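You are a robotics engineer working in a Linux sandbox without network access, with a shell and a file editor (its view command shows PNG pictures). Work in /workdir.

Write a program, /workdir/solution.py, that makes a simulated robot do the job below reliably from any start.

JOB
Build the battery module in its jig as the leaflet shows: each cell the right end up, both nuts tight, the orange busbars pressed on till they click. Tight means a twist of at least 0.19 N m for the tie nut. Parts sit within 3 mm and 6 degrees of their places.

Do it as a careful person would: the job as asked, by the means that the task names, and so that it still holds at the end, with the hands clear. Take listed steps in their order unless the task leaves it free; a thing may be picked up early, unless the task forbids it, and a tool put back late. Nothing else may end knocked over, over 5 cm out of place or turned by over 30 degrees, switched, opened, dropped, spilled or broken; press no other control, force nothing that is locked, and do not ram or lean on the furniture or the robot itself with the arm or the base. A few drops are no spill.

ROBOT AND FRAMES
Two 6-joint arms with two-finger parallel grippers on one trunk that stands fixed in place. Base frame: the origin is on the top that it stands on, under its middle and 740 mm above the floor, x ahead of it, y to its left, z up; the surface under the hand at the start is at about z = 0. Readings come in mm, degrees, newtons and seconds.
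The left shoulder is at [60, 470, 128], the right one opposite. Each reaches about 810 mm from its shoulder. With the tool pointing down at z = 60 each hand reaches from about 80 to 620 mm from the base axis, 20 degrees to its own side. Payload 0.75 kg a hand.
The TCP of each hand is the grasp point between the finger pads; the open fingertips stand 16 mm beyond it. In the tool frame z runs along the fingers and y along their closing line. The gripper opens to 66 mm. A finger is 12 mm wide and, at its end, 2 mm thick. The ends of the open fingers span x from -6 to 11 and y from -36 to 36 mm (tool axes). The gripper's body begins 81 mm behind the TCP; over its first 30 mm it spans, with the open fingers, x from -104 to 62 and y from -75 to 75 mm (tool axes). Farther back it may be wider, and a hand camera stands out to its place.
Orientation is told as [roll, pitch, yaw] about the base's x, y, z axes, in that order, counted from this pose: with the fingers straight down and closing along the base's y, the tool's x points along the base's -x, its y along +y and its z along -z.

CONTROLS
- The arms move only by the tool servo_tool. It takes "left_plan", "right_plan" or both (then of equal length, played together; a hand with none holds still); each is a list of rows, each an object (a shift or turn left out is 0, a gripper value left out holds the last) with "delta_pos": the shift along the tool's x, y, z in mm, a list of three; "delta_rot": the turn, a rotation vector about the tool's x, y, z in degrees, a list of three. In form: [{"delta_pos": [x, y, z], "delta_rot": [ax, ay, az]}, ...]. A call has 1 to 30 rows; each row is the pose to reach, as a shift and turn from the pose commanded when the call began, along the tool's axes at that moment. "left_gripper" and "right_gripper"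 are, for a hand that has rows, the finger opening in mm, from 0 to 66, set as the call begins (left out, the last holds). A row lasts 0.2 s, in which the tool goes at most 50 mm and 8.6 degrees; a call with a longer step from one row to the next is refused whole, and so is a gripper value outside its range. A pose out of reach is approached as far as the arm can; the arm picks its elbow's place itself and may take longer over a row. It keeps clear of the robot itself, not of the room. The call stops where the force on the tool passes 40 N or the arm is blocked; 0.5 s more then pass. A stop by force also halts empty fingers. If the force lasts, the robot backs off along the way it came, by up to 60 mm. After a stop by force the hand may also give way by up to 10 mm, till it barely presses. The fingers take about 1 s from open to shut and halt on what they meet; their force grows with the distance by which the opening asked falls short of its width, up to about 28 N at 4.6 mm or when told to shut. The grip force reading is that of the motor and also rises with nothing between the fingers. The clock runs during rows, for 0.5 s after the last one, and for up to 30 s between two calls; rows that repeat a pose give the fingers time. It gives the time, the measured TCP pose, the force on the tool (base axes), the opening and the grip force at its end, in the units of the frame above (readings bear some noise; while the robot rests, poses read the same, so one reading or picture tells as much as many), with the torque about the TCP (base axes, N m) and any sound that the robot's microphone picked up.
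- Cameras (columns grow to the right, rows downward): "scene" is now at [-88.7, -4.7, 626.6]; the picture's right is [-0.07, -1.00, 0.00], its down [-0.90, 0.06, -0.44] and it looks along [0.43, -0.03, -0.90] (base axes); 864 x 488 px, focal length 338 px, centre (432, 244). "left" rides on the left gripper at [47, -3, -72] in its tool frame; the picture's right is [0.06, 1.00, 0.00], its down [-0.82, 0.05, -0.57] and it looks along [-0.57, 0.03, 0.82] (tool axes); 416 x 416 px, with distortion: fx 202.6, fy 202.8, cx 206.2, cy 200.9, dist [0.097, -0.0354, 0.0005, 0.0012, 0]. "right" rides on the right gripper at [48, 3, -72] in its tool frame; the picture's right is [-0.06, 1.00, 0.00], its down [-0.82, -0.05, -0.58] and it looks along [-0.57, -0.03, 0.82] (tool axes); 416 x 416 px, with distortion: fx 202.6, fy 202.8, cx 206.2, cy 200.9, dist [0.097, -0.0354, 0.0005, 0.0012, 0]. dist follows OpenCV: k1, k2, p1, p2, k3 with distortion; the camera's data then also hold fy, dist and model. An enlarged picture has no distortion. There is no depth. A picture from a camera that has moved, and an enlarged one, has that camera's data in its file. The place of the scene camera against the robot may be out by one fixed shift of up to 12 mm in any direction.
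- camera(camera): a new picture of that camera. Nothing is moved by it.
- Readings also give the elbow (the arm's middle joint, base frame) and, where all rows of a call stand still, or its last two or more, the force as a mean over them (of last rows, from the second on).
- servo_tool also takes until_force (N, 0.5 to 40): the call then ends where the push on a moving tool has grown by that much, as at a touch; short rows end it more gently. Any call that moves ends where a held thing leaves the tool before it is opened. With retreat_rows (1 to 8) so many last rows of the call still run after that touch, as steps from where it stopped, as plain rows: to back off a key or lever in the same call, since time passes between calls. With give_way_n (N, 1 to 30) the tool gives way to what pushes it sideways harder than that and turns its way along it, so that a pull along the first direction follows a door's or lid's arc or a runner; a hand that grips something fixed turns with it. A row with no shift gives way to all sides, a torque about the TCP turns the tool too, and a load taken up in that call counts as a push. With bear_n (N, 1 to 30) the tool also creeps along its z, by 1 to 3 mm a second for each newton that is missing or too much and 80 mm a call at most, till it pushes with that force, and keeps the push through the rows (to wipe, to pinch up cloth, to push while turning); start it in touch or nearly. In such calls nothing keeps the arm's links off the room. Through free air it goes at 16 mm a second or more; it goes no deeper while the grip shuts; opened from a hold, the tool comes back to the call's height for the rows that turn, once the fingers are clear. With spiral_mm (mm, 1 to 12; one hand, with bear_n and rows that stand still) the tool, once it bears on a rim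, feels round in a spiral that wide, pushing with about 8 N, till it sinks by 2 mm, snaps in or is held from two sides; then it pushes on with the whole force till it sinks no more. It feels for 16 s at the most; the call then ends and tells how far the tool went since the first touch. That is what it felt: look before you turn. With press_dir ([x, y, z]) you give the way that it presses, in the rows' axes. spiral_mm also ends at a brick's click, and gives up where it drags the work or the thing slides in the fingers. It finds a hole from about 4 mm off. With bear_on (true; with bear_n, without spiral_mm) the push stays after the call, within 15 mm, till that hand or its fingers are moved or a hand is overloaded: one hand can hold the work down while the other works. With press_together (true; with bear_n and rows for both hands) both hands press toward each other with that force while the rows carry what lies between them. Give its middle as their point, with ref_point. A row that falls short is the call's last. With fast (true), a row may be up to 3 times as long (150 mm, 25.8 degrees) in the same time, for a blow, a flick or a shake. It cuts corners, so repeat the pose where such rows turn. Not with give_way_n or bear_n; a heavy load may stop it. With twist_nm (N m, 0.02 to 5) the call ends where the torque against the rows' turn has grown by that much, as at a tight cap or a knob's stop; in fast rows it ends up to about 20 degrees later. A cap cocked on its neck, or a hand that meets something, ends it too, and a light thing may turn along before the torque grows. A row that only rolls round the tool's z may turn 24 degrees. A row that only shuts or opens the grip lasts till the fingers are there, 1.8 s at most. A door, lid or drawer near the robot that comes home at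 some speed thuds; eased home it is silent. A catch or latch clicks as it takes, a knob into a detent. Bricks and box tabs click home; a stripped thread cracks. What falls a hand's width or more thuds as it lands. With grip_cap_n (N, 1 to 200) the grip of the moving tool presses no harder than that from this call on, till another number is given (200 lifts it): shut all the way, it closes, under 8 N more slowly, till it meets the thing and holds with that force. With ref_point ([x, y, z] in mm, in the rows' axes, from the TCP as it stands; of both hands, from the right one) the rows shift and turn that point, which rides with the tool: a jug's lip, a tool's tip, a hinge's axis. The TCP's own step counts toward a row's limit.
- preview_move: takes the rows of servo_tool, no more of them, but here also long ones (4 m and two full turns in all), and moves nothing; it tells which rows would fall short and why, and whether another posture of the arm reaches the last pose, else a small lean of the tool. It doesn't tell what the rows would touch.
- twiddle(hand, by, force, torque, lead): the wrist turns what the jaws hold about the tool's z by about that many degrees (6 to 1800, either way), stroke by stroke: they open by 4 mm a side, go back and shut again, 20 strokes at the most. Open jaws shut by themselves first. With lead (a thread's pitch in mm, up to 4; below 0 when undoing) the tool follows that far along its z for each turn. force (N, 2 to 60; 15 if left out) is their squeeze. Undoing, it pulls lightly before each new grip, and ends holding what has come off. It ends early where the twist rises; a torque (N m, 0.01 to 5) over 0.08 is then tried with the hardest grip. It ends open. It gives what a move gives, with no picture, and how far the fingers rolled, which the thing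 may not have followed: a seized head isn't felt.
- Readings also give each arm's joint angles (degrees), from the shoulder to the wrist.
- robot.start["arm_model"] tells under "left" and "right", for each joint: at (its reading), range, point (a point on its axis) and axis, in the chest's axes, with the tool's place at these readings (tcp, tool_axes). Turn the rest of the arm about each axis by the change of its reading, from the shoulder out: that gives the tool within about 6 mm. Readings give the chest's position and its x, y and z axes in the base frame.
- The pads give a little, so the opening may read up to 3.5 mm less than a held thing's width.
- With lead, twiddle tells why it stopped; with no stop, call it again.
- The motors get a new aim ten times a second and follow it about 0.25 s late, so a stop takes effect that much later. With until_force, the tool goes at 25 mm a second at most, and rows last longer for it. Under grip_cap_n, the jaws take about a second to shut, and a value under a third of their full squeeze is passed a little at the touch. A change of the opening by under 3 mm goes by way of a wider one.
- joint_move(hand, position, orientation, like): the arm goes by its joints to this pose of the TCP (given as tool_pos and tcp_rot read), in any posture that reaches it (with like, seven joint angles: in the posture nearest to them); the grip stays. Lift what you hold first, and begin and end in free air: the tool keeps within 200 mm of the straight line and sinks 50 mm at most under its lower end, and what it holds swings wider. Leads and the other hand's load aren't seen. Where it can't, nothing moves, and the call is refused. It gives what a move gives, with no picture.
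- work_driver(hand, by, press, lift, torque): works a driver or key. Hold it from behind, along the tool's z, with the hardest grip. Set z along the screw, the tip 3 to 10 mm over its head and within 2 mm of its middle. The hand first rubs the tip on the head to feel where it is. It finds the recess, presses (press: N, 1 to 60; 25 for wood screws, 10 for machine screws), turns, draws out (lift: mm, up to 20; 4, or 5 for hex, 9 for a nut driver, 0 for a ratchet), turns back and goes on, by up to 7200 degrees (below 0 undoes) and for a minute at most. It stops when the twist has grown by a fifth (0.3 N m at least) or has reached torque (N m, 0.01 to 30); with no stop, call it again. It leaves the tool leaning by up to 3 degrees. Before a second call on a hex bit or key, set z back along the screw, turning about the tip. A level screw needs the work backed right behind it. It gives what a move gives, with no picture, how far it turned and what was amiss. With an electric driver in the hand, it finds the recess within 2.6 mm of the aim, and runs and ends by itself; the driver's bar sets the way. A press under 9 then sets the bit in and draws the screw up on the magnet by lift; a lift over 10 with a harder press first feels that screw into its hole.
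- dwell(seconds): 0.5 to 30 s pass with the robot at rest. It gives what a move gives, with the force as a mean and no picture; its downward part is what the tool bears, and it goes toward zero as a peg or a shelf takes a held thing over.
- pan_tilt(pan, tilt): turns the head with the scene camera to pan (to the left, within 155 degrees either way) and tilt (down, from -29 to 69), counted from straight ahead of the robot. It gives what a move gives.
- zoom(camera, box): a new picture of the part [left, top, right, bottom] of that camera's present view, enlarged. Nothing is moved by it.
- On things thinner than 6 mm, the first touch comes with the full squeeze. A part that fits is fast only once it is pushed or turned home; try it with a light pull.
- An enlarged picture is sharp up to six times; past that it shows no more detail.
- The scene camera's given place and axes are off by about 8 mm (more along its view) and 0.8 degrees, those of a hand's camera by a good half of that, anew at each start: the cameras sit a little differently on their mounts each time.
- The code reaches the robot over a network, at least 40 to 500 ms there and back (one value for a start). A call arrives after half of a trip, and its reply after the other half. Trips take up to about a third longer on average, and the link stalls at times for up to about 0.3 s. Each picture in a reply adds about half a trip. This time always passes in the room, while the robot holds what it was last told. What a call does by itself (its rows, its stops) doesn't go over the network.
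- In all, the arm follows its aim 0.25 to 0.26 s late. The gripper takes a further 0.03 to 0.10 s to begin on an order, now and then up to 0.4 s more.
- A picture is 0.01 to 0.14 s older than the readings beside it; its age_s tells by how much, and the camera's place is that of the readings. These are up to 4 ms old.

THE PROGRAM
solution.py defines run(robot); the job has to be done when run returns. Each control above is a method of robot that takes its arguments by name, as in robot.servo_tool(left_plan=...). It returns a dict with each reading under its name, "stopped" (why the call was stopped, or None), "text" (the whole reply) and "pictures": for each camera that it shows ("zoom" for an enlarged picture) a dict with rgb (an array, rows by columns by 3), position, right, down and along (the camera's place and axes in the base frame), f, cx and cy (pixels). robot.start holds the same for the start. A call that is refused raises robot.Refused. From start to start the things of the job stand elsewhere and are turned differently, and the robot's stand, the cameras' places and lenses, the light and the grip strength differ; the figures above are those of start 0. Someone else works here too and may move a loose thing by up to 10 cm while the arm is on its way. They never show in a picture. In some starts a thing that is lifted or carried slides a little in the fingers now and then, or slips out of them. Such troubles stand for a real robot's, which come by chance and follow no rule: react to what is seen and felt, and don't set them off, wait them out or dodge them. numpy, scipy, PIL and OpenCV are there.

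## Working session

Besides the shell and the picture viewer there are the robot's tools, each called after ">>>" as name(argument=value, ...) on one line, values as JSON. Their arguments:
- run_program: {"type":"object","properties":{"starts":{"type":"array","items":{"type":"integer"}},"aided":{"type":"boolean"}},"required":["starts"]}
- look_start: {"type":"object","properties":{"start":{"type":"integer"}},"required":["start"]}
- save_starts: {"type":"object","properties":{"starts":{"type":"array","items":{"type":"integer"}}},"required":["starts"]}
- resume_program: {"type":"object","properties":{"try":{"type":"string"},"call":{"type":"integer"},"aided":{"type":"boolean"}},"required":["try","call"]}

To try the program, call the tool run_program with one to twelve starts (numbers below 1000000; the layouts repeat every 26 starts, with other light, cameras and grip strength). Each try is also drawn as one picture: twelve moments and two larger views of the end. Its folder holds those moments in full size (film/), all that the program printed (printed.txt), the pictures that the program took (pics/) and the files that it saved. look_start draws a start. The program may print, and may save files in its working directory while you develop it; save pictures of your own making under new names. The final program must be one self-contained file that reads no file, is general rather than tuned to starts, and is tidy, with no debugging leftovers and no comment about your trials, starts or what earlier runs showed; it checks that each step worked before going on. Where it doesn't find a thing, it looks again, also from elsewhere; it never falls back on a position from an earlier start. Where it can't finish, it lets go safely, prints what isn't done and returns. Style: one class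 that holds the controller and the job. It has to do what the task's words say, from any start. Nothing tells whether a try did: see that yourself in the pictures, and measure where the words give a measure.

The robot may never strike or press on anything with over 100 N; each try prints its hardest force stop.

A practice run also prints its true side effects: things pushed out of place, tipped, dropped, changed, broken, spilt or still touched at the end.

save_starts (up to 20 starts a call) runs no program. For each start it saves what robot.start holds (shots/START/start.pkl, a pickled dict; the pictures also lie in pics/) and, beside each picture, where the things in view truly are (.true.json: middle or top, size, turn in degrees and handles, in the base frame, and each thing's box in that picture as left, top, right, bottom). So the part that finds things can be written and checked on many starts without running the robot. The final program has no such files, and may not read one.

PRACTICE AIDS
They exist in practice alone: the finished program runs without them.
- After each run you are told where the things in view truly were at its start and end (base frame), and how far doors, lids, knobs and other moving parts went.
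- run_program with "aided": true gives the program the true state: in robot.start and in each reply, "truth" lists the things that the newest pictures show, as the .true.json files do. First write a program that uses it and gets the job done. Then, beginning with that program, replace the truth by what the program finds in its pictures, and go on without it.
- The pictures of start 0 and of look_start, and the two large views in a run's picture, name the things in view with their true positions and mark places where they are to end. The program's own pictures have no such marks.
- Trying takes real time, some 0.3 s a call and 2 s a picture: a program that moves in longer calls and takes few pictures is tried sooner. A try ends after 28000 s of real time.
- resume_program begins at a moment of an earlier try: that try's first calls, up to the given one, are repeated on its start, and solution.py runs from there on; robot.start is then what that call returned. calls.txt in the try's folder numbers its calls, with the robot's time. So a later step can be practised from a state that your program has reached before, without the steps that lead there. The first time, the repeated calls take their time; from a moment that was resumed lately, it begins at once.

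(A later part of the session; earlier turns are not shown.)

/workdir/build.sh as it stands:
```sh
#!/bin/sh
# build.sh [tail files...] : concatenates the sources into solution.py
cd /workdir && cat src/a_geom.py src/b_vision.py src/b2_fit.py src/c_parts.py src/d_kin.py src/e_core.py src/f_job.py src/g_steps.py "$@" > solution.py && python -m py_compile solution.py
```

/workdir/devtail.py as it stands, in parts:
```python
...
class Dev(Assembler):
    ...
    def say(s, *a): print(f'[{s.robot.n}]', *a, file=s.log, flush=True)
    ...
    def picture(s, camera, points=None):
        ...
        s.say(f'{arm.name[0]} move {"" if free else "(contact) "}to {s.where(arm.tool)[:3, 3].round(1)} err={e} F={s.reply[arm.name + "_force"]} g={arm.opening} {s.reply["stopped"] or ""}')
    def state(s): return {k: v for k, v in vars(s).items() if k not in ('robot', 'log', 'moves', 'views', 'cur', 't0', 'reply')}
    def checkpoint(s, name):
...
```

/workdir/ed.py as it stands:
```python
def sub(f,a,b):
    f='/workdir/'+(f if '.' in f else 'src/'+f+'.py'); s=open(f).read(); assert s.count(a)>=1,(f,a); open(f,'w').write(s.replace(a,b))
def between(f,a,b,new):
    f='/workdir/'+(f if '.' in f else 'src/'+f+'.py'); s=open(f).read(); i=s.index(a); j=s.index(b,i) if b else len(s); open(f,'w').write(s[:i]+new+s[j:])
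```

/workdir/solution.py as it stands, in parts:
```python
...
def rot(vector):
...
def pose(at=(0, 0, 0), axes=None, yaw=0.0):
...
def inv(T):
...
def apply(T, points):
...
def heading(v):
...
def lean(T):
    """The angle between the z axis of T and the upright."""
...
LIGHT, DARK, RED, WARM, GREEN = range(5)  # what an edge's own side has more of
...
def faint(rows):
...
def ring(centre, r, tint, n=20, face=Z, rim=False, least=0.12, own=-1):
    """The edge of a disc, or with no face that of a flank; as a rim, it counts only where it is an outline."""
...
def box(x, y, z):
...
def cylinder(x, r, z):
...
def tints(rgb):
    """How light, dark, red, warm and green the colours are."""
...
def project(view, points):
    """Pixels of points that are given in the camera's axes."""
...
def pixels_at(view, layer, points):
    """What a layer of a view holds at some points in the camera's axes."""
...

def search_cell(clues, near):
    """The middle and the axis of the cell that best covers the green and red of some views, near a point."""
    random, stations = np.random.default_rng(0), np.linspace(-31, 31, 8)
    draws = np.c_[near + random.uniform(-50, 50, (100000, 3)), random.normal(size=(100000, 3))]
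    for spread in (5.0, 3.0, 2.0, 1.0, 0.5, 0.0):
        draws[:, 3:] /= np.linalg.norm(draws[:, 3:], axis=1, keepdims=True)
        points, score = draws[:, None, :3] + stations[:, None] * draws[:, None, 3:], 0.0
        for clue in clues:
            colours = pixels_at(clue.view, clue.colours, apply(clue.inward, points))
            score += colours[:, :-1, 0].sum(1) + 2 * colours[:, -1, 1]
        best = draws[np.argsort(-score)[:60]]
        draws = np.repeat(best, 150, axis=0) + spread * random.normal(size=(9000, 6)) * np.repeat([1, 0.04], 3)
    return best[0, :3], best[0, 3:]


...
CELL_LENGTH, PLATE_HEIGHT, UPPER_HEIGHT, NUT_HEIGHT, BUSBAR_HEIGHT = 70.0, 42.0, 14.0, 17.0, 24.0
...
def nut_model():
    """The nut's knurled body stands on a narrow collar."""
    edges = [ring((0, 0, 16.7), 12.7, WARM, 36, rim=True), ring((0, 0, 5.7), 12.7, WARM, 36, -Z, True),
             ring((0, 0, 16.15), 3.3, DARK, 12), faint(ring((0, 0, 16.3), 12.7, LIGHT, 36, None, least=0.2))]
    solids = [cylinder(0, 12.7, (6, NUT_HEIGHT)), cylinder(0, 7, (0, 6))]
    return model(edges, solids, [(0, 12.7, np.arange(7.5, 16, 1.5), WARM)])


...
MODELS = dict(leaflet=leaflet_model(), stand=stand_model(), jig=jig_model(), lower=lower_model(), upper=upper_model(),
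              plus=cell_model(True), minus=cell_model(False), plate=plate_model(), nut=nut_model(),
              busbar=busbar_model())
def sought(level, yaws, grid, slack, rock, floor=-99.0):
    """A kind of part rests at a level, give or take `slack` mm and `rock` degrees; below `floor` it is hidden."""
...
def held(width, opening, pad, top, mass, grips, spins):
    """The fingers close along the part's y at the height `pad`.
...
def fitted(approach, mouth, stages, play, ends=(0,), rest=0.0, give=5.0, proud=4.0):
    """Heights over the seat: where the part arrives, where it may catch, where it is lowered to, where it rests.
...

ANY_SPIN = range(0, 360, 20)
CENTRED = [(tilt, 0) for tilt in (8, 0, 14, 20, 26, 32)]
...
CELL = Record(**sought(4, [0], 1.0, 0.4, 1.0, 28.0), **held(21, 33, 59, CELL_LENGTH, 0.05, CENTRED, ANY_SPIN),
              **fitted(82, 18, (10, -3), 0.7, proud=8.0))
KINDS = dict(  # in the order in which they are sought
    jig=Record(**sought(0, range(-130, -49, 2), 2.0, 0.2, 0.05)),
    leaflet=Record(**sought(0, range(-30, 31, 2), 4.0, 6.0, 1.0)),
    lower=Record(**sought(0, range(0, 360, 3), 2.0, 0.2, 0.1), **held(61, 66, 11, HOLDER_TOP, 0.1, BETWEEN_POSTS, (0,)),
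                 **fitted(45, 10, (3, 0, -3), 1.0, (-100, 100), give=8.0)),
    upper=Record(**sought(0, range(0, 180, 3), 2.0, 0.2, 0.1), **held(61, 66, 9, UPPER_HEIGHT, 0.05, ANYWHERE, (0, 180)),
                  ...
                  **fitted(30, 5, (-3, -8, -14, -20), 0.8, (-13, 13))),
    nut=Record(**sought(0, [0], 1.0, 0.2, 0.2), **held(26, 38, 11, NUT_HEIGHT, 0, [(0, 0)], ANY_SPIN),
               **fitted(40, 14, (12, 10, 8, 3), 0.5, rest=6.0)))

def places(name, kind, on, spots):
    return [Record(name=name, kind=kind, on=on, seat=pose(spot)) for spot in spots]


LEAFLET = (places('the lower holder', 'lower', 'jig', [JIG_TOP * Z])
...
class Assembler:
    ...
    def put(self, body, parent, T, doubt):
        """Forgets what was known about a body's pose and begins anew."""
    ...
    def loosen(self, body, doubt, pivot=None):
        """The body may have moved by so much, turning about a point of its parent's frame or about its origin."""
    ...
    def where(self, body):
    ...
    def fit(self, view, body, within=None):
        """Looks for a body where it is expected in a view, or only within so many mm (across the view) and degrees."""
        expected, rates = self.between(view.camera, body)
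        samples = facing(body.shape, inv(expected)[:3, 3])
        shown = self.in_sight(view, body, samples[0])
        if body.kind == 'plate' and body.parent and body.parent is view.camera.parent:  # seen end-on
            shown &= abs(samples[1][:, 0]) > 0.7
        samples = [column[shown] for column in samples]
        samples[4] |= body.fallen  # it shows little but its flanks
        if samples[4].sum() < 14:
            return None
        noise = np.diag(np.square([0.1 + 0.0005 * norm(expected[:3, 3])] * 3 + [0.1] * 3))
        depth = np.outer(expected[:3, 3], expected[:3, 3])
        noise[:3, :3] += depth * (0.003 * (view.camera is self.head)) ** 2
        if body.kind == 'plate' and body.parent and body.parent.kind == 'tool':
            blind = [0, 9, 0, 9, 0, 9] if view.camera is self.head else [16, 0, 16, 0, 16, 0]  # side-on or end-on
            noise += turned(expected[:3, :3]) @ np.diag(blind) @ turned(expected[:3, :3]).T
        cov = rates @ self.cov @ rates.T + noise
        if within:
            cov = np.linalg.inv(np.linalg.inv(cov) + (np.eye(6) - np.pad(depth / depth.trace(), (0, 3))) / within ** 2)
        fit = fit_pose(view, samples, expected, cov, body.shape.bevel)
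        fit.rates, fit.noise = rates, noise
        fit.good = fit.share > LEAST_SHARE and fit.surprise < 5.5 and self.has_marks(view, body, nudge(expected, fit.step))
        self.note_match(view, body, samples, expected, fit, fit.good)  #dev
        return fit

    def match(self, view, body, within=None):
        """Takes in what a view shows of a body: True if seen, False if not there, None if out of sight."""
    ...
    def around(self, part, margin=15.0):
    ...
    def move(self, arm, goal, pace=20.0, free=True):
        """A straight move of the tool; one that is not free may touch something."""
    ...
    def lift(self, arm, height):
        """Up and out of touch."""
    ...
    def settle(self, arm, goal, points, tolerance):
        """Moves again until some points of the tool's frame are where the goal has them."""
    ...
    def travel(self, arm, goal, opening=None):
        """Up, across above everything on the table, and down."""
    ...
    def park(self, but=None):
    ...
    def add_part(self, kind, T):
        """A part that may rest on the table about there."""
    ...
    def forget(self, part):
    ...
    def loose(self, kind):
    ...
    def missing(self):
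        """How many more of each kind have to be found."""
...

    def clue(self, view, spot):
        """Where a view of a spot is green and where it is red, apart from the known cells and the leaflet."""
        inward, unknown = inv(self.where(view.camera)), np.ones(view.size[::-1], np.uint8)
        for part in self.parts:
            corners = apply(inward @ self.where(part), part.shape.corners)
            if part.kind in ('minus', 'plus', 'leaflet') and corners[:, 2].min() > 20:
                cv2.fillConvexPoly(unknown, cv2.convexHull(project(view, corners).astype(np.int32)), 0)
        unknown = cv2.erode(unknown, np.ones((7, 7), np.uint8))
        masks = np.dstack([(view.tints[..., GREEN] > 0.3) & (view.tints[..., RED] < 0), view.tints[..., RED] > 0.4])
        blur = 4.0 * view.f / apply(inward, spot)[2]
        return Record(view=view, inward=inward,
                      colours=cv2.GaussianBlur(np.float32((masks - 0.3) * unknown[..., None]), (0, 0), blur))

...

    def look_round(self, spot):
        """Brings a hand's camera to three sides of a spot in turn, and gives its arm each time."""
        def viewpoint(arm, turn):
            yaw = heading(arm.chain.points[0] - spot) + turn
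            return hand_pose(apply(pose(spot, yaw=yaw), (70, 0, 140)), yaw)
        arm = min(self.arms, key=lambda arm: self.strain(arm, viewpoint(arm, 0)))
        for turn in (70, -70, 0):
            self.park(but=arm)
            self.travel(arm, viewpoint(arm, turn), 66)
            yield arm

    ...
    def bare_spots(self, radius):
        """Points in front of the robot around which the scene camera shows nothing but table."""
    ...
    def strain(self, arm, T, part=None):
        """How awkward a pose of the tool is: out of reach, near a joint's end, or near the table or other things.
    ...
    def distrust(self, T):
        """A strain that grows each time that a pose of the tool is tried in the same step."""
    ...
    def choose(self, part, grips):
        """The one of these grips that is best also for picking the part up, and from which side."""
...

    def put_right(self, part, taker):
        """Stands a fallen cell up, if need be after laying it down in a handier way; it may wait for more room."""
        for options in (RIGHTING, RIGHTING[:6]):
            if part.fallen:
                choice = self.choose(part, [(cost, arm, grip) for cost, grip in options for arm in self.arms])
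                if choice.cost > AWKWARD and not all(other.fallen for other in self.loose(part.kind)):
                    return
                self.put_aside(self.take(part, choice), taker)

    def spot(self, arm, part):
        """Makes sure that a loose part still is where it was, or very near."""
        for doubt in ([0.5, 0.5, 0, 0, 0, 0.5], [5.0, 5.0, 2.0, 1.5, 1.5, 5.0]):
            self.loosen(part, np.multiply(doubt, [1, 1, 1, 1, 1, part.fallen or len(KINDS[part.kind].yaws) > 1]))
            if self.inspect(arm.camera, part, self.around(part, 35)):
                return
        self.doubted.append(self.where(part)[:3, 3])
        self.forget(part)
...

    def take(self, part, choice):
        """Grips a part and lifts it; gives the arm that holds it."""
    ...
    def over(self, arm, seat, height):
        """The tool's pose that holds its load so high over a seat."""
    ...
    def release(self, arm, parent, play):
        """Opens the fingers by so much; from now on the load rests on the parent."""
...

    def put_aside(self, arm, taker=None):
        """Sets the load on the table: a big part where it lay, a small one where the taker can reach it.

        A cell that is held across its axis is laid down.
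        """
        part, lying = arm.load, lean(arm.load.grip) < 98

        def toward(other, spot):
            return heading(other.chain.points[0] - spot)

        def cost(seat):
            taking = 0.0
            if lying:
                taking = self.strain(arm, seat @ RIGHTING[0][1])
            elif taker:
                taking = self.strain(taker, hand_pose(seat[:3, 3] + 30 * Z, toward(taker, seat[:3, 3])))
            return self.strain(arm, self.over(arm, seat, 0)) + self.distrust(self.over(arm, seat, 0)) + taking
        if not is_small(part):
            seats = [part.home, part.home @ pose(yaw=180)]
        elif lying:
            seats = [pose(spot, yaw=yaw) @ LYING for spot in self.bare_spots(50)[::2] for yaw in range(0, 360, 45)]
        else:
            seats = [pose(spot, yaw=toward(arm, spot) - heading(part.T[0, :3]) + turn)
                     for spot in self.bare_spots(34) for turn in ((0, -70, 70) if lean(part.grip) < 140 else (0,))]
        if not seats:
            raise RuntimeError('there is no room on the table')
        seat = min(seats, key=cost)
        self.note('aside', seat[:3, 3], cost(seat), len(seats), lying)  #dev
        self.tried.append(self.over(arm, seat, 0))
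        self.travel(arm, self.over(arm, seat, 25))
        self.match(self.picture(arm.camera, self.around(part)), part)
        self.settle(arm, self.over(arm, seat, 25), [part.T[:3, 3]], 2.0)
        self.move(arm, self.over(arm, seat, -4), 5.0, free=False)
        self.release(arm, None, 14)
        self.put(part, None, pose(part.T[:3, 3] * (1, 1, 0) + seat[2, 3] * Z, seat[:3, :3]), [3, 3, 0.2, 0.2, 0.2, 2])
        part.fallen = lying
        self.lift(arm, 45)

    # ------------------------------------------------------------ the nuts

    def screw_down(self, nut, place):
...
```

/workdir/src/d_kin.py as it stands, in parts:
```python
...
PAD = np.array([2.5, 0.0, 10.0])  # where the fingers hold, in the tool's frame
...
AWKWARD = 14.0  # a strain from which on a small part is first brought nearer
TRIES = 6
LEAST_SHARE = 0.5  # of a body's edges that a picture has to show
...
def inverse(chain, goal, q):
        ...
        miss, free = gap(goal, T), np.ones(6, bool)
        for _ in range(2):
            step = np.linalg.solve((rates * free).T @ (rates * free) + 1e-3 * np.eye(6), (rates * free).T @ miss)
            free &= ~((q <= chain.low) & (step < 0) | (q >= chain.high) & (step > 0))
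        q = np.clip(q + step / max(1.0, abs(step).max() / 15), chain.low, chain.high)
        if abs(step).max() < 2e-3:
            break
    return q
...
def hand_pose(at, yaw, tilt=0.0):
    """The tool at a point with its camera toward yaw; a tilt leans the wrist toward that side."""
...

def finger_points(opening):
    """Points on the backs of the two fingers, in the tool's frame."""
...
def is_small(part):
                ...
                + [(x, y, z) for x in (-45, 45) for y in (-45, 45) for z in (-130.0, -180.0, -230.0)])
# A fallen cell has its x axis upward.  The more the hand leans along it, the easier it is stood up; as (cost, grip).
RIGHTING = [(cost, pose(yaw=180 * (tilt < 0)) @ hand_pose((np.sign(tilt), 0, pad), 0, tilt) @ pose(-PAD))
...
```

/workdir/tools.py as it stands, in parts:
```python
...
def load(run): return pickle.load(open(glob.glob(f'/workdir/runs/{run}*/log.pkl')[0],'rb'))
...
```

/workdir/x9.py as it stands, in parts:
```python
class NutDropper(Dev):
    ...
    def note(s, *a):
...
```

```bash
cd /workdir; cat > /tmp/edit1.py <<'E'
import sys; sys.path.insert(0,'/workdir')
from ed import *
between('b_vision','def search_cell',None,'''def colour_masks(view):
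    """Where a view is green, red and brassy."""
    red, warm, green = (view.tints[..., tint] for tint in (RED, WARM, GREEN))
    return np.dstack([(green > 0.3) & (red < 0), red > 0.4, (warm > 0.2) & (red > -0.2) & (red < 0.55 * warm)])


def search_colours(clues, probes, centre, span):
    """Score and pose at which a round part's probes best cover their colours in some views.

    The pose is sought within a span around a centre, both given as a place, a heading and a tilt.
    """
    random = np.random.default_rng(0)
    draws = centre + span * random.uniform(-1, 1, (800000 // len(probes), 5))
    for spread in (5.0, 3.0, 2.0, 1.0, 0.5, 0.0):
        axes = Rotation.from_euler('ZY', draws[:, 3:] * (1, -1), degrees=True).as_matrix()
        points = draws[:, None, :3] + probes[:, :3] @ axes.transpose(0, 2, 1)
        colours = sum(pixels_at(clue.view, clue.colours, apply(clue.inward, points)) for clue in clues)
        scores = (colours * probes[:, 3:]).sum((1, 2))
        best = np.argsort(-scores)[:60]
        found = scores[best[0]], pose(draws[best[0], :3], axes[best[0]])
        draws = np.repeat(draws[best], 150, axis=0) + spread * random.normal(size=(9000, 5)) * (1, 1, 1, 3, 2.5)
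        draws[:, [2, 4]] = np.clip(draws, centre - span, centre + span)[:, [2, 4]]
    return found
''')
sub('c_parts','''    edges = [ring((0, 0, 16.7), 12.7, WARM, 36, rim=True), ring((0, 0, 5.7), 12.7, WARM, 36, -Z, True),
             ring((0, 0, 16.15), 3.3, DARK, 12), faint(ring((0, 0, 16.3), 12.7, LIGHT, 36, None, least=0.2))]
''','''    edges = [ring((0, 0, 16.7), 12.7, WARM, 36, rim=True), ring((0, 0, 5.7), 12.7, WARM, 36, -Z, True),
             ring((0, 0, 16.15), 3.3, DARK, 12), faint(ring((0, 0, 16.3), 12.7, LIGHT, 36, None, least=0.2)),
             ring((0, 0, 0.85), 3.3, DARK, 12, -Z, least=0.3), faint(ring((0, 0, 0.3), 6.8, WARM, 18, -Z, True))]
''')
sub('c_parts','''ANY_SPIN = range''','''def rolling(probes, blur, rests, righting):
    """A round part may fall over; it is then found by probes about its middle, which weigh green, red and brass.

    It rests at one of some tilts, or with none given anyhow.  It is stood up by grips that are given as
    (cost, tilt of the hand against its axis, pad), those that suit a lying part best coming first.
    """
    return dict(probes=np.array(probes), blur=blur, rests=rests, righting=righting)


ANY_SPIN = range''')
sub('c_parts','''              **fitted(82, 18, (10, -3), 0.7, proud=8.0))
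''','''              **fitted(82, 18, (10, -3), 0.7, proud=8.0),
              **rolling([(0, 0, z, z < 30, 2 * (z > 30), 0) for z in np.linspace(-31, 31, 8)], 4.0, (),
                        [(0, 58, 59), (0, 35, 59), (0, 10, 59), (1, 70, 59), (3, 78, 59), (2, 58, 45), (12, 140, 12)]
                        + [(9 + (pad != 35), tilt, pad) for pad in (35, 55, 15) for tilt in (90, -90)]))
NUT = Record(**sought(0, [0], 1.0, 0.2, 0.2), **held(26, 38, 11, NUT_HEIGHT, 0, [(0, 0)], ANY_SPIN),
             **fitted(40, 14, (12, 10, 8, 3), 0.5, rest=6.0),
             **rolling([(*point, 0, 0, 1) for r, z in ((11.7, (-2, 7.5)), (5.8, (-7.5,))) for point in cylinder(0, r, z)],
                       1.0, (0, 44, 90, 180),
                       [(0, 48, 11), (0, 35, 11), (0, 20, 11), (16, 90, 11), (16, -90, 11), (8, 138, 6.5),
                        (30, 180, 8)]))
''')
between('c_parts',"    nut=Record(","\n\n\ndef places","    nut=NUT)")
between('d_kin','# A fallen cell has its x axis',None,'')
sub('d_kin','''def finger_points(opening):''','''def righting_grips(kind):
    """Cost and grip for each way of taking a fallen part, whose x axis points upward."""
    return [(cost, pose(yaw=180 * (tilt < 0)) @ hand_pose((0, 0, pad), 0, tilt) @ pose(-PAD))
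            for cost, tilt, pad in KINDS[kind].righting]


def tilt_after(grip):
    """The tilt at which a part that is held in this way is set down."""
    return 0 if lean(grip) > 98 else 90 if lean(grip) > 20 else 180


def at_rest(kind, tilt):
    """A part on the table with its middle over the origin, tilted so that its x axis points upward."""
    axes = rot(-tilt * Y)
    return pose(-axes[:, 2] * (1, 1, 0) * KINDS[kind].top / 2 - (MODELS[kind].corners @ axes[2]).min() * Z, axes)


def finger_points(opening):''')
between('f_job','    def clue(','    def look_round','''    def clue(self, view, spot, blur):
        """The colours in a view of a spot that no known part explains, blurred by so many mm."""
        inward, unknown = inv(self.where(view.camera)), np.ones(view.size[::-1], np.uint8)
        for part in self.parts:
            corners = apply(inward @ self.where(part), part.shape.corners)
            if part.kind not in ('jig', 'lower', 'upper') and corners[:, 2].min() > 20:
                cv2.fillConvexPoly(unknown, cv2.convexHull(project(view, corners).astype(np.int32)), 0)
        colours = np.float32((colour_masks(view) - 0.3) * cv2.erode(unknown, np.ones((7, 7), np.uint8))[..., None])
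        return Record(view=view, inward=inward,
                      colours=cv2.GaussianBlur(colours, (0, 0), blur * view.f / apply(inward, spot)[2]))

    def find_stray(self, kinds, views):
        """Looks for a cell or nut that has got away where the most of its colour is that no known part explains."""
        spec, best = KINDS[kinds[0]], Record(colour=0.15, spot=None)
        for view, (x, y) in views:
            grid = box(np.arange(*x, 4.0), np.arange(*y, 4.0), [spec.top / 2])
            clue = self.clue(view, grid.mean(0), 4.0)
            colour = pixels_at(view, clue.colours, apply(clue.inward, grid)) @ spec.probes[0, 3:]
            if colour.max() > best.colour:
                best = Record(colour=colour.max(), spot=grid[colour.argmax()], view=view)
        if best.spot is not None:
            self.examine(kinds, best.spot, best.view)
            self.park()

    def examine(self, kinds, spot, overview):
        """Adds the cell or nut that is near a spot, however it lies."""
        spec = KINDS[kinds[0]]
        clues = [self.clue(overview, spot, 4.0)]
        for arm in self.look_round(spot):
            view = self.picture(arm.camera, spot + box(*[(-80, 80)] * 3))
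            for part in self.parts:
                self.match(view, part)
            clues.append(self.clue(view, spot, spec.blur))
        heights = [apply(at_rest(kinds[0], tilt), spec.top / 2 * Z)[2] for tilt in spec.rests]
        ranges = [(np.r_[spot[:2], z, 0, tilt], np.array([40, 40, 1, 180, 0])) for z, tilt in zip(heights, spec.rests)]
        found = [search_colours(clues, spec.probes, *limits)
                 for limits in ranges or [(np.r_[spot, 0, 90], np.array([50, 50, 50, 180, 90]))]]
        middle = max(found, key=lambda result: result[0])[1]
        self.note_clues(kinds, spot, clues, found)  #dev
        kind = max(kinds, key=lambda kind: 0.7 - middle[2, 2] if kind == 'minus' else middle[2, 2])
        for flip in {'plus': (0, 180), 'minus': (180, 0), 'nut': (0,)}[kind]:
            part = self.add_part(kind, np.eye(4))
            self.put(part, None, middle @ pose(axes=rot(flip * X)) @ pose(-spec.top / 2 * Z), np.zeros(6))
            self.loosen(part, [2, 2, 1, 1, 1, 8] if spec.rests else [3, 3, 7, 8, 8, 6], middle[:3, 3])
            part.floor, part.fallen = part.floor if abs(middle[2, 2]) > 0.7 else -99.0, lean(part.T) > 18
            self.note('stray', kind, 0, middle[:3, 3], part.T[:3, 2])  #dev
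            if self.match(view, part):
                self.match(overview, part)
                return
            self.forget(part)

''')
sub('f_job','''        for _ in range(2):
            short = [kind for kind in Counter(self.missing()).elements() if KINDS[kind] is CELL]
            if 0 < len(short) <= 2:
                self.find_stray(short, views)
''','''        for spec in (CELL, CELL, NUT) if self.built else ():
            short = [kind for kind in Counter(self.missing()).elements() if KINDS[kind] is spec]
            if 0 < len(short) <= 2:
                self.find_stray(short, views)
''')
sub('e_core',"samples[4] |= body.fallen  # it shows little but its flanks","samples[4] |= body.fallen and body.kind != 'nut'  # a lying cell shows little but its flanks")
between('g_steps','    def put_right','    def spot(','''    def put_right(self, part, taker):
        """Stands a fallen part up, a quarter turn at a time; it may wait for more room.

        At first it may also be set down as it lies, but in a handier place.
        """
        most = lean(part.T) + 20
        while part.fallen:
            choice = self.choose(part, [(cost, arm, grip) for cost, grip in righting_grips(part.kind)
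                                        for arm in self.arms if tilt_after(grip) < most])
            if choice.cost > AWKWARD and not all(other.fallen for other in self.loose(part.kind)):
                return
            self.put_aside(self.take(part, choice), taker)
            most = tilt_after(choice.grip)

''')
between('g_steps','    def put_aside','    # ------------------------------------------------------------ the nuts','''    def put_aside(self, arm, taker=None):
        """Sets the load on the table: a big part where it lay, a small one where it is best taken next."""
        part, tilt = arm.load, tilt_after(arm.load.grip)

        def toward(other, spot):
            return heading(other.chain.points[0] - spot)

        def cost(seat):
            taking, T = 0.0, self.over(arm, seat, 0)
            if tilt:
                taking = self.strain(arm, seat @ next(grip for _, grip in righting_grips(part.kind)
                                                      if tilt_after(grip) == tilt - 90))
            elif taker:
                taking = self.strain(taker, hand_pose(seat[:3, 3] + 30 * Z, toward(taker, seat[:3, 3])))
            return self.strain(arm, T) + self.distrust(T) + taking
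        if not is_small(part):
            seats = [part.home, part.home @ pose(yaw=180)]
        elif tilt:
            seats = [pose(spot, yaw=yaw) @ at_rest(part.kind, tilt)
                     for spot in self.bare_spots(50)[::2] for yaw in range(0, 360, 45)]
        else:
            seats = [pose(spot, yaw=toward(arm, spot) - heading(part.T[0, :3]) + turn)
                     for spot in self.bare_spots(34) for turn in ((0, -70, 70) if lean(part.grip) < 140 else (0,))]
        if not seats:
            raise RuntimeError('there is no room on the table')
        seat = min(seats, key=cost)
        self.note('aside', seat[:3, 3], cost(seat), len(seats), tilt)  #dev
        self.tried.append(self.over(arm, seat, 0))
        self.travel(arm, self.over(arm, seat, 25))
        seen = self.match(self.picture(arm.camera, self.around(part)), part)
        self.settle(arm, self.over(arm, seat, 25), [part.T[:3, 3]], 2.0)
        self.move(arm, self.over(arm, seat, -2 if part.kind == 'nut' else -4), 5.0, free=False)
        self.release(arm, None, 14)
        self.put(part, None, pose(part.T[:3, 3] * (1, 1, 0) + seat[2, 3] * Z, seat[:3, :3]), [3, 3, 0.2, 0.2, 0.2, 2])
        part.fallen = tilt > 0
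        self.lift(arm, 45)
        if not seen and is_small(part):
            self.forget(part)
            raise RuntimeError('it sat badly in the hand when it was set down')

''')
sub('d_kin','TRIES = 6','TRIES = 8')
sub('devtail.py','''    def state(s):''','''    def note_clues(s, kinds, spot, clues, found):
        s.say('** scores', [round(float(f[0]), 1) for f in found])
        pickle.dump(dict(kinds=kinds, spot=spot, truth=s.robot.truth, clues=[dict(im=cv2.imencode('.jpg', np.clip(c.view.rgb[:, :, ::-1], 0, 255).astype(np.uint8), [1, 97])[1], f=c.view.f, centre=c.view.centre, inward=c.inward) for c in clues]), open(f'clues_{s.robot.n}.pkl', 'wb'))
    def state(s):''')
E
cp -r src old/src_047; python /tmp/edit1.py; tail -5 src/d_kin.py; ./build.sh devtail.py x9.py; python - <<'E'
from solution import *
np.set_printoptions(precision=1,suppress=True,linewidth=170)
for t in (0,44,90,180): print(t, at_rest('nut',t)[:3,3], apply(at_rest('nut',t),8.5*Z))
print(at_rest('plus',90)[:3])
print([(c,tilt_after(g)) for c,g in righting_grips('nut')],[(c,tilt_after(g)) for c,g in righting_grips('plus')])
import json,glob
t=json.load(open(sorted(glob.glob('shots/*/pics/*scene*.true.json'))[0])); t=t['things'] if isinstance(t,dict) else t
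print([x['name'] for x in t]); print([x for x in t if 'nut' in x['name']][:1])
E
```

```text
HAND = np.array([(x, y, -81.0) for x in (-104, -80, -55, -30, 0, 30, 62) for y in (-75, -50, -25, 0, 25, 50, 75)]
                + [(x, y, -60.0) for x in (35, 62) for y in (-15, 15)]
                + [(x, y, -38.0) for x in (-27, 33) for y in (-60, 60)]
                + [(x, y, z) for x in (-45, 45) for y in (-45, 45) for z in (-130.0, -180.0, -230.0)])
0 [-0. -0. -0.] [0.  0.  8.5]
44 [5.9 0.  4.9] [ 0.  0. 11.]
90 [ 8.5  0.  12.7] [ 0.   0.  12.7]
180 [ 0.  0. 17.] [0.  0.  8.5]
[[ 0.   0.  -1.  35. ]
 [ 0.   1.   0.   0. ]
 [ 1.   0.   0.  10.5]]
[(0, 0), (0, 0), (0, 0), (16, 90), (16, 90), (8, 90), (30, 180)] [(0, 0), (0, 0), (0, 0), (1, 0), (3, 0), (2, 0), (12, 90), (9, 90), (9, 90), (10, 90), (10, 90), (10, 90), (10, 90)]
['lower cell holder', 'cooling plate', 'upper cell holder', 'module cell', 'module cell', 'module cell', 'module cell', 'module cell', 'module cell', 'module cell', 'module cell', 'module cell', 'module cell', 'module cell', 'module cell', 'insulated busbar']
[]
```

```bash
cd /workdir; python - <<'E'
from ed import *
sub('g_steps','most = lean(part.T) + 20','most = lean(part.T) + 45')
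E
./build.sh devtail.py x9.py
```

```text
(no output)
```

>>> run_program(starts=[156,157,159,161,163,166], aided=true)

```text
start 156: the program ran to its end; ended at 869 s after 515 calls; force stops 0; side effects: bm nut2 is still touched; picture: runs/048_start156/film.png
truly, at the start (base frame, mm): lower cell holder middle [97.0, -242.0, 47.0], turned -122.0 degrees; cooling plate middle [425.0, 291.0, 21.0], turned 95.0 degrees; upper cell holder middle [307.0, -385.0, 7.0], turned -107.0 degrees; module cell middle [252.0, 269.0, 39.0], turned -98.0 degrees; module cell middle [212.0, 319.0, 39.0], turned -51.0 degrees; module cell middle [200.0, 231.0, 39.0], turned -4.0 degrees; module cell middle [303.0, 306.0, 39.0], turned 43.0 degrees; module cell middle [285.0, 175.0, 39.0], turned 90.0 degrees; module cell middle [194.0, 188.0, 39.0], turned 137.0 degrees; module cell middle [240.0, 182.0, 39.0], turned -176.0 degrees; module cell middle [206.0, 275.0, 39.0], turned -129.0 degrees; module cell middle [246.0, 225.0, 39.0], turned -82.0 degrees; module cell middle [297.0, 263.0, 39.0], turned -35.0 degrees; module cell middle [257.0, 312.0, 39.0], turned 12.0 degrees; module cell middle [291.0, 219.0, 39.0], turned 59.0 degrees; insulated busbar middle [389.0, 51.0, 17.0], turned -81.0 degrees
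truly, at the end (base frame, mm): lower cell holder middle [97.0, -242.0, 47.0], turned -122.0 degrees; cooling plate middle [425.0, 291.0, 21.0], turned 95.0 degrees; upper cell holder middle [307.0, -385.0, 7.0], turned -107.0 degrees; module cell middle [252.0, 269.0, 39.0], turned -98.0 degrees; module cell middle [212.0, 319.0, 39.0], turned -51.0 degrees; module cell middle [200.0, 231.0, 39.0], turned -4.0 degrees; module cell middle [303.0, 306.0, 39.0], turned 43.0 degrees; module cell middle [285.0, 175.0, 39.0], turned 90.0 degrees; module cell middle [194.0, 188.0, 39.0], turned 137.0 degrees; module cell middle [240.0, 182.0, 39.0], turned -176.0 degrees; module cell middle [206.0, 275.0, 39.0], turned -129.0 degrees; module cell middle [246.0, 225.0, 39.0], turned -82.0 degrees; module cell middle [297.0, 263.0, 39.0], turned -35.0 degrees; module cell middle [257.0, 312.0, 39.0], turned 12.0 degrees; module cell middle [291.0, 219.0, 39.0], turned 59.0 degrees; insulated busbar middle [389.0, 51.0, 17.0], turned -81.0 degrees
Trouble with a nut: dropped on purpose.
Trouble with a nut: it is not where it was seen.
Trouble with a nut: it is not where it was seen.
Trouble with a nut: it is not where it was seen.
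Trouble with a nut: it is not where it was seen.
Trouble with a nut: dropped on purpose.
Trouble with a nut: dropped on purpose.
Trouble with a nut: dropped on purpose.
Trouble with a nut: it is not where it was seen.
Trouble with a nut: dropped on purpose.
Trouble with a nut: dropped on purpose.
Trouble with a nut: it is not where it was seen.
calls 515 t=868.6 real=944 cpu=92

start 157: the program ran to its end; ended at 943 s after 559 calls; force stops 0; side effects: none; picture: runs/048_start157/film.png
truly, at the start (base frame, mm): lower cell holder middle [86.0, -235.0, 47.0], turned -106.0 degrees; cooling plate middle [115.0, 138.0, 21.0], turned -82.0 degrees; upper cell holder middle [308.0, -268.0, 7.0], turned 109.0 degrees; module cell middle [397.0, 362.0, 39.0], turned -77.0 degrees; module cell middle [342.0, 395.0, 39.0], turned -30.0 degrees; module cell middle [362.0, 309.0, 39.0], turned 17.0 degrees; module cell middle [431.0, 415.0, 39.0], turned 64.0 degrees; module cell middle [461.0, 287.0, 39.0], turned 111.0 degrees; module cell middle [371.0, 266.0, 39.0], turned 158.0 degrees; module cell middle [416.0, 276.0, 39.0], turned -155.0 degrees; module cell middle [352.0, 352.0, 39.0], turned -108.0 degrees; module cell middle [406.0, 319.0, 39.0], turned -61.0 degrees; module cell middle [441.0, 372.0, 39.0], turned -14.0 degrees; module cell middle [387.0, 405.0, 39.0], turned 33.0 degrees; module cell middle [451.0, 329.0, 39.0], turned 80.0 degrees; insulated busbar middle [408.0, 143.0, 17.0], turned -91.0 degrees
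truly, at the end (base frame, mm): lower cell holder middle [86.0, -235.0, 47.0], turned -106.0 degrees; cooling plate middle [115.0, 138.0, 21.0], turned -82.0 degrees; upper cell holder middle [308.0, -268.0, 7.0], turned 109.0 degrees; module cell middle [397.0, 362.0, 39.0], turned -77.0 degrees; module cell middle [342.0, 395.0, 39.0], turned -30.0 degrees; module cell middle [362.0, 309.0, 39.0], turned 17.0 degrees; module cell middle [431.0, 415.0, 39.0], turned 64.0 degrees; module cell middle [461.0, 287.0, 39.0], turned 111.0 degrees; module cell middle [371.0, 266.0, 39.0], turned 158.0 degrees; module cell middle [416.0, 276.0, 39.0], turned -155.0 degrees; module cell middle [352.0, 352.0, 39.0], turned -108.0 degrees; module cell middle [406.0, 319.0, 39.0], turned -61.0 degrees; module cell middle [441.0, 372.0, 39.0], turned -14.0 degrees; module cell middle [387.0, 405.0, 39.0], turned 33.0 degrees; module cell middle [451.0, 329.0, 39.0], turned 80.0 degrees; insulated busbar middle [408.0, 143.0, 17.0], turned -91.0 degrees
Trouble with a nut: dropped on purpose.
Trouble with a nut: it is not where it was seen.
Trouble with a nut: it is not where it was seen.
Trouble with a nut: it is not where it was seen.
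Trouble with a nut: it is not where it was seen.
Trouble with a nut: it is not where it was seen.
Trouble with a nut: it is not where it was seen.
Trouble with a nut: it is not where it was seen.
Trouble with a nut: it is not where it was seen.
Trouble with a nut: it is not where it was seen.
Trouble with a nut: it is not where it was seen.
Trouble with a nut: it is not where it was seen.
Trouble with a nut: it is not where it was seen.
Trouble with a nut: it is not where it was seen.
Trouble with a nut: it is not where it was seen.
Trouble with a nut: it is not where it was seen.
Trouble with a nut: it is not where it was seen.
Trouble with a nut: it is not where it was seen.
Trouble with a nut: it is not where it was seen.
Trouble with a nut: it is not where it was seen.
Trouble with a nut: it is not where it was seen.
Trouble with a nut: it is not where it was seen.
calls 559 t=942.8 real=946 cpu=112

start 159: the program ran to its end; ended at 1011 s after 602 calls; force stops 0; side effects: none; picture: runs/048_start159/film.png
truly, at the start (base frame, mm): lower cell holder middle [171.0, -234.0, 47.0], turned 95.0 degrees; cooling plate middle [308.0, 568.0, 21.0], turned 146.0 degrees; upper cell holder middle [312.0, -359.0, 7.0], turned -89.0 degrees; module cell middle [342.0, 345.0, 39.0], turned -61.0 degrees; module cell middle [280.0, 361.0, 39.0], turned -14.0 degrees; module cell middle [323.0, 284.0, 39.0], turned 33.0 degrees; module cell middle [360.0, 406.0, 39.0], turned 80.0 degrees; module cell middle [425.0, 291.0, 39.0], turned 127.0 degrees; module cell middle [344.0, 246.0, 39.0], turned 174.0 degrees; module cell middle [384.0, 268.0, 39.0], turned -139.0 degrees; module cell middle [301.0, 323.0, 39.0], turned -92.0 degrees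; module cell middle [363.0, 307.0, 39.0], turned -45.0 degrees; module cell middle [382.0, 368.0, 39.0], turned 2.0 degrees; module cell middle [320.0, 384.0, 39.0], turned 49.0 degrees; module cell middle [403.0, 329.0, 39.0], turned 96.0 degrees; insulated busbar middle [399.0, 112.0, 17.0], turned -83.0 degrees
truly, at the end (base frame, mm): lower cell holder middle [171.0, -234.0, 47.0], turned 95.0 degrees; cooling plate middle [308.0, 568.0, 21.0], turned 146.0 degrees; upper cell holder middle [312.0, -359.0, 7.0], turned -89.0 degrees; module cell middle [342.0, 345.0, 39.0], turned -61.0 degrees; module cell middle [280.0, 361.0, 39.0], turned -14.0 degrees; module cell middle [323.0, 284.0, 39.0], turned 33.0 degrees; module cell middle [360.0, 406.0, 39.0], turned 80.0 degrees; module cell middle [425.0, 291.0, 39.0], turned 127.0 degrees; module cell middle [344.0, 246.0, 39.0], turned 174.0 degrees; module cell middle [384.0, 268.0, 39.0], turned -139.0 degrees; module cell middle [301.0, 323.0, 39.0], turned -92.0 degrees; module cell middle [363.0, 307.0, 39.0], turned -45.0 degrees; module cell middle [382.0, 368.0, 39.0], turned 2.0 degrees; module cell middle [320.0, 384.0, 39.0], turned 49.0 degrees; module cell middle [403.0, 329.0, 39.0], turned 96.0 degrees; insulated busbar middle [399.0, 112.0, 17.0], turned -83.0 degrees
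Trouble with a nut: dropped on purpose.
Trouble with a nut: it sat badly in the hand when it was set down.
Trouble with a nut: it is not where it was seen.
Trouble with a nut: it is not where it was seen.
Trouble with a nut: it is not where it was seen.
Trouble with a nut: dropped on purpose.
Trouble with a nut: it is not where it was seen.
Trouble with a nut: it is not where it was seen.
Trouble with a nut: it is not where it was seen.
Trouble with a nut: it is not where it was seen.
Trouble with a nut: it is not where it was seen.
Trouble with a nut: it is not where it was seen.
Trouble with a nut: it is not where it was seen.
Trouble with a nut: it is not where it was seen.
Trouble with a nut: dropped on purpose.
Trouble with a nut: it is not where it was seen.
Trouble with a nut: it is not where it was seen.
Trouble with a nut: it is not where it was seen.
Trouble with a nut: it is not where it was seen.
Trouble with a nut: dropped on purpose.
Trouble with a nut: it is not where it was seen.
Trouble with a nut: it is not where it was seen.
calls 602 t=1010.2 real=1024 cpu=132

start 161: the program ran to its end; ended at 952 s after 502 calls; force stops 0; side effects: bm nut2 is still touched; picture: runs/048_start161/film.png
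truly, at the start (base frame, mm): lower cell holder middle [131.0, -293.0, 47.0], turned 142.0 degrees; cooling plate middle [524.0, 339.0, 21.0], turned 129.0 degrees; upper cell holder middle [326.0, -263.0, 7.0], turned -80.0 degrees; module cell middle [270.0, 346.0, 39.0], turned -92.0 degrees; module cell middle [225.0, 391.0, 39.0], turned -45.0 degrees; module cell middle [222.0, 303.0, 39.0], turned 2.0 degrees; module cell middle [317.0, 388.0, 39.0], turned 49.0 degrees; module cell middle [313.0, 256.0, 39.0], turned 96.0 degrees; module cell middle [221.0, 259.0, 39.0], turned 143.0 degrees; module cell middle [267.0, 258.0, 39.0], turned -170.0 degrees; module cell middle [224.0, 347.0, 39.0], turned -123.0 degrees; module cell middle [268.0, 302.0, 39.0], turned -76.0 degrees; module cell middle [316.0, 344.0, 39.0], turned -29.0 degrees; module cell middle [271.0, 390.0, 39.0], turned 18.0 degrees; module cell middle [314.0, 300.0, 39.0], turned 65.0 degrees; insulated busbar middle [389.0, 131.0, 17.0], turned -84.0 degrees
truly, at the end (base frame, mm): lower cell holder middle [131.0, -293.0, 47.0], turned 142.0 degrees; cooling plate middle [524.0, 339.0, 21.0], turned 129.0 degrees; upper cell holder middle [326.0, -263.0, 7.0], turned -80.0 degrees; module cell middle [270.0, 346.0, 39.0], turned -92.0 degrees; module cell middle [225.0, 391.0, 39.0], turned -45.0 degrees; module cell middle [222.0, 303.0, 39.0], turned 2.0 degrees; module cell middle [317.0, 388.0, 39.0], turned 49.0 degrees; module cell middle [313.0, 256.0, 39.0], turned 96.0 degrees; module cell middle [221.0, 259.0, 39.0], turned 143.0 degrees; module cell middle [267.0, 258.0, 39.0], turned -170.0 degrees; module cell middle [224.0, 347.0, 39.0], turned -123.0 degrees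; module cell middle [268.0, 302.0, 39.0], turned -76.0 degrees; module cell middle [316.0, 344.0, 39.0], turned -29.0 degrees; module cell middle [271.0, 390.0, 39.0], turned 18.0 degrees; module cell middle [314.0, 300.0, 39.0], turned 65.0 degrees; insulated busbar middle [389.0, 131.0, 17.0], turned -84.0 degrees
Trouble with a nut: dropped on purpose.
Trouble with a nut: it is not where it was seen.
Trouble with a nut: dropped on purpose.
Trouble with a nut: it is not where it was seen.
Trouble with a nut: dropped on purpose.
Trouble with a nut: it is not where it was seen.
Trouble with a nut: it is not where it was seen.
Trouble with a nut: dropped on purpose.
Trouble with a nut: dropped on purpose.
Trouble with a nut: dropped on purpose.
Trouble with a nut: it is not in the hand.
Trouble with a nut: it is not in the hand.
calls 502 t=951.0 real=995 cpu=95

start 163: the program ran to its end; ended at 571 s after 334 calls; force stops 0; side effects: bm nut1 is still touched; picture: runs/048_start163/film.png
truly, at the start (base frame, mm): lower cell holder middle [225.0, -368.0, 47.0], turned 114.0 degrees; cooling plate middle [50.0, 236.0, 21.0], turned 92.0 degrees; upper cell holder middle [358.0, -311.0, 7.0], turned -94.0 degrees; module cell middle [331.0, 318.0, 39.0], turned -119.0 degrees; module cell middle [312.0, 379.0, 39.0], turned -72.0 degrees; module cell middle [270.0, 302.0, 39.0], turned -25.0 degrees; module cell middle [393.0, 334.0, 39.0], turned 22.0 degrees; module cell middle [329.0, 219.0, 39.0], turned 69.0 degrees; module cell middle [248.0, 263.0, 39.0], turned 116.0 degrees; module cell middle [288.0, 241.0, 39.0], turned 163.0 degrees; module cell middle [291.0, 340.0, 39.0], turned -150.0 degrees; module cell middle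 [310.0, 280.0, 39.0], turned -103.0 degrees; module cell middle [371.0, 296.0, 39.0], turned -56.0 degrees; module cell middle [353.0, 356.0, 39.0], turned -9.0 degrees; module cell middle [350.0, 257.0, 39.0], turned 38.0 degrees; insulated busbar middle [435.0, 111.0, 17.0], turned -87.0 degrees
truly, at the end (base frame, mm): lower cell holder middle [225.0, -368.0, 47.0], turned 114.0 degrees; cooling plate middle [50.0, 236.0, 21.0], turned 92.0 degrees; upper cell holder middle [356.0, -311.0, 7.0], turned -93.0 degrees; module cell middle [331.0, 318.0, 39.0], turned -119.0 degrees; module cell middle [312.0, 379.0, 39.0], turned -72.0 degrees; module cell middle [270.0, 302.0, 39.0], turned -25.0 degrees; module cell middle [393.0, 334.0, 39.0], turned 22.0 degrees; module cell middle [329.0, 219.0, 39.0], turned 69.0 degrees; module cell middle [248.0, 263.0, 39.0], turned 116.0 degrees; module cell middle [288.0, 241.0, 39.0], turned 163.0 degrees; module cell middle [291.0, 340.0, 39.0], turned -150.0 degrees; module cell middle [310.0, 280.0, 39.0], turned -103.0 degrees; module cell middle [371.0, 296.0, 39.0], turned -56.0 degrees; module cell middle [353.0, 356.0, 39.0], turned -9.0 degrees; module cell middle [350.0, 257.0, 39.0], turned 38.0 degrees; insulated busbar middle [435.0, 111.0, 17.0], turned -87.0 degrees
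Trouble with a nut: dropped on purpose.
Trouble with a nut: dropped on purpose.
Trouble with a nut: dropped on purpose.
Trouble with a nut: dropped on purpose.
Trouble with a nut: it is not where it was seen.
Trouble with a nut: it is not where it was seen.
Trouble with a nut: dropped on purpose.
Trouble with a nut: dropped on purpose.
calls 334 t=571.1 real=653 cpu=63

start 166: the program ran to its end; ended at 863 s after 515 calls; force stops 0; side effects: bm nut2 is still touched; picture: runs/048_start166/film.png
truly, at the start (base frame, mm): lower cell holder middle [196.0, -313.0, 47.0], turned 87.0 degrees; cooling plate middle [343.0, 449.0, 21.0], turned 21.0 degrees; upper cell holder middle [301.0, -304.0, 7.0], turned -91.0 degrees; module cell middle [368.0, 288.0, 39.0], turned -71.0 degrees; module cell middle [311.0, 315.0, 39.0], turned -24.0 degrees; module cell middle [339.0, 232.0, 39.0], turned 23.0 degrees; module cell middle [398.0, 344.0, 39.0], turned 70.0 degrees; module cell middle [440.0, 219.0, 39.0], turned 117.0 degrees; module cell middle [353.0, 190.0, 39.0], turned 164.0 degrees; module cell middle [397.0, 205.0, 39.0], turned -149.0 degrees; module cell middle [325.0, 273.0, 39.0], turned -102.0 degrees; module cell middle [383.0, 246.0, 39.0], turned -55.0 degrees; module cell middle [412.0, 303.0, 39.0], turned -8.0 degrees; module cell middle [354.0, 330.0, 39.0], turned 39.0 degrees; module cell middle [426.0, 261.0, 39.0], turned 86.0 degrees; insulated busbar middle [399.0, 90.0, 17.0], turned -90.0 degrees
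truly, at the end (base frame, mm): lower cell holder middle [196.0, -313.0, 47.0], turned 87.0 degrees; cooling plate middle [343.0, 449.0, 21.0], turned 21.0 degrees; upper cell holder middle [301.0, -304.0, 7.0], turned -91.0 degrees; module cell middle [368.0, 288.0, 39.0], turned -71.0 degrees; module cell middle [311.0, 315.0, 39.0], turned -24.0 degrees; module cell middle [339.0, 232.0, 39.0], turned 23.0 degrees; module cell middle [398.0, 344.0, 39.0], turned 70.0 degrees; module cell middle [440.0, 219.0, 39.0], turned 117.0 degrees; module cell middle [353.0, 190.0, 39.0], turned 164.0 degrees; module cell middle [397.0, 205.0, 39.0], turned -149.0 degrees; module cell middle [325.0, 273.0, 39.0], turned -102.0 degrees; module cell middle [383.0, 246.0, 39.0], turned -55.0 degrees; module cell middle [412.0, 303.0, 39.0], turned -8.0 degrees; module cell middle [354.0, 330.0, 39.0], turned 39.0 degrees; module cell middle [426.0, 261.0, 39.0], turned 86.0 degrees; insulated busbar middle [399.0, 90.0, 17.0], turned -90.0 degrees
Trouble with a nut: dropped on purpose.
Trouble with a nut: dropped on purpose.
Trouble with a nut: it sat badly in the hand when it was set down.
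Trouble with a nut: it is not where it was seen.
Trouble with a nut: it is not where it was seen.
Trouble with a nut: it is not where it was seen.
Trouble with a nut: it is not where it was seen.
Trouble with a nut: dropped on purpose.
Trouble with a nut: it is not where it was seen.
Trouble with a nut: dropped on purpose.
Trouble with a nut: dropped on purpose.
Trouble with a nut: dropped on purpose.
Trouble with a nut: it sat badly in the hand when it was set down.
calls 515 t=862.6 real=957 cpu=101
```

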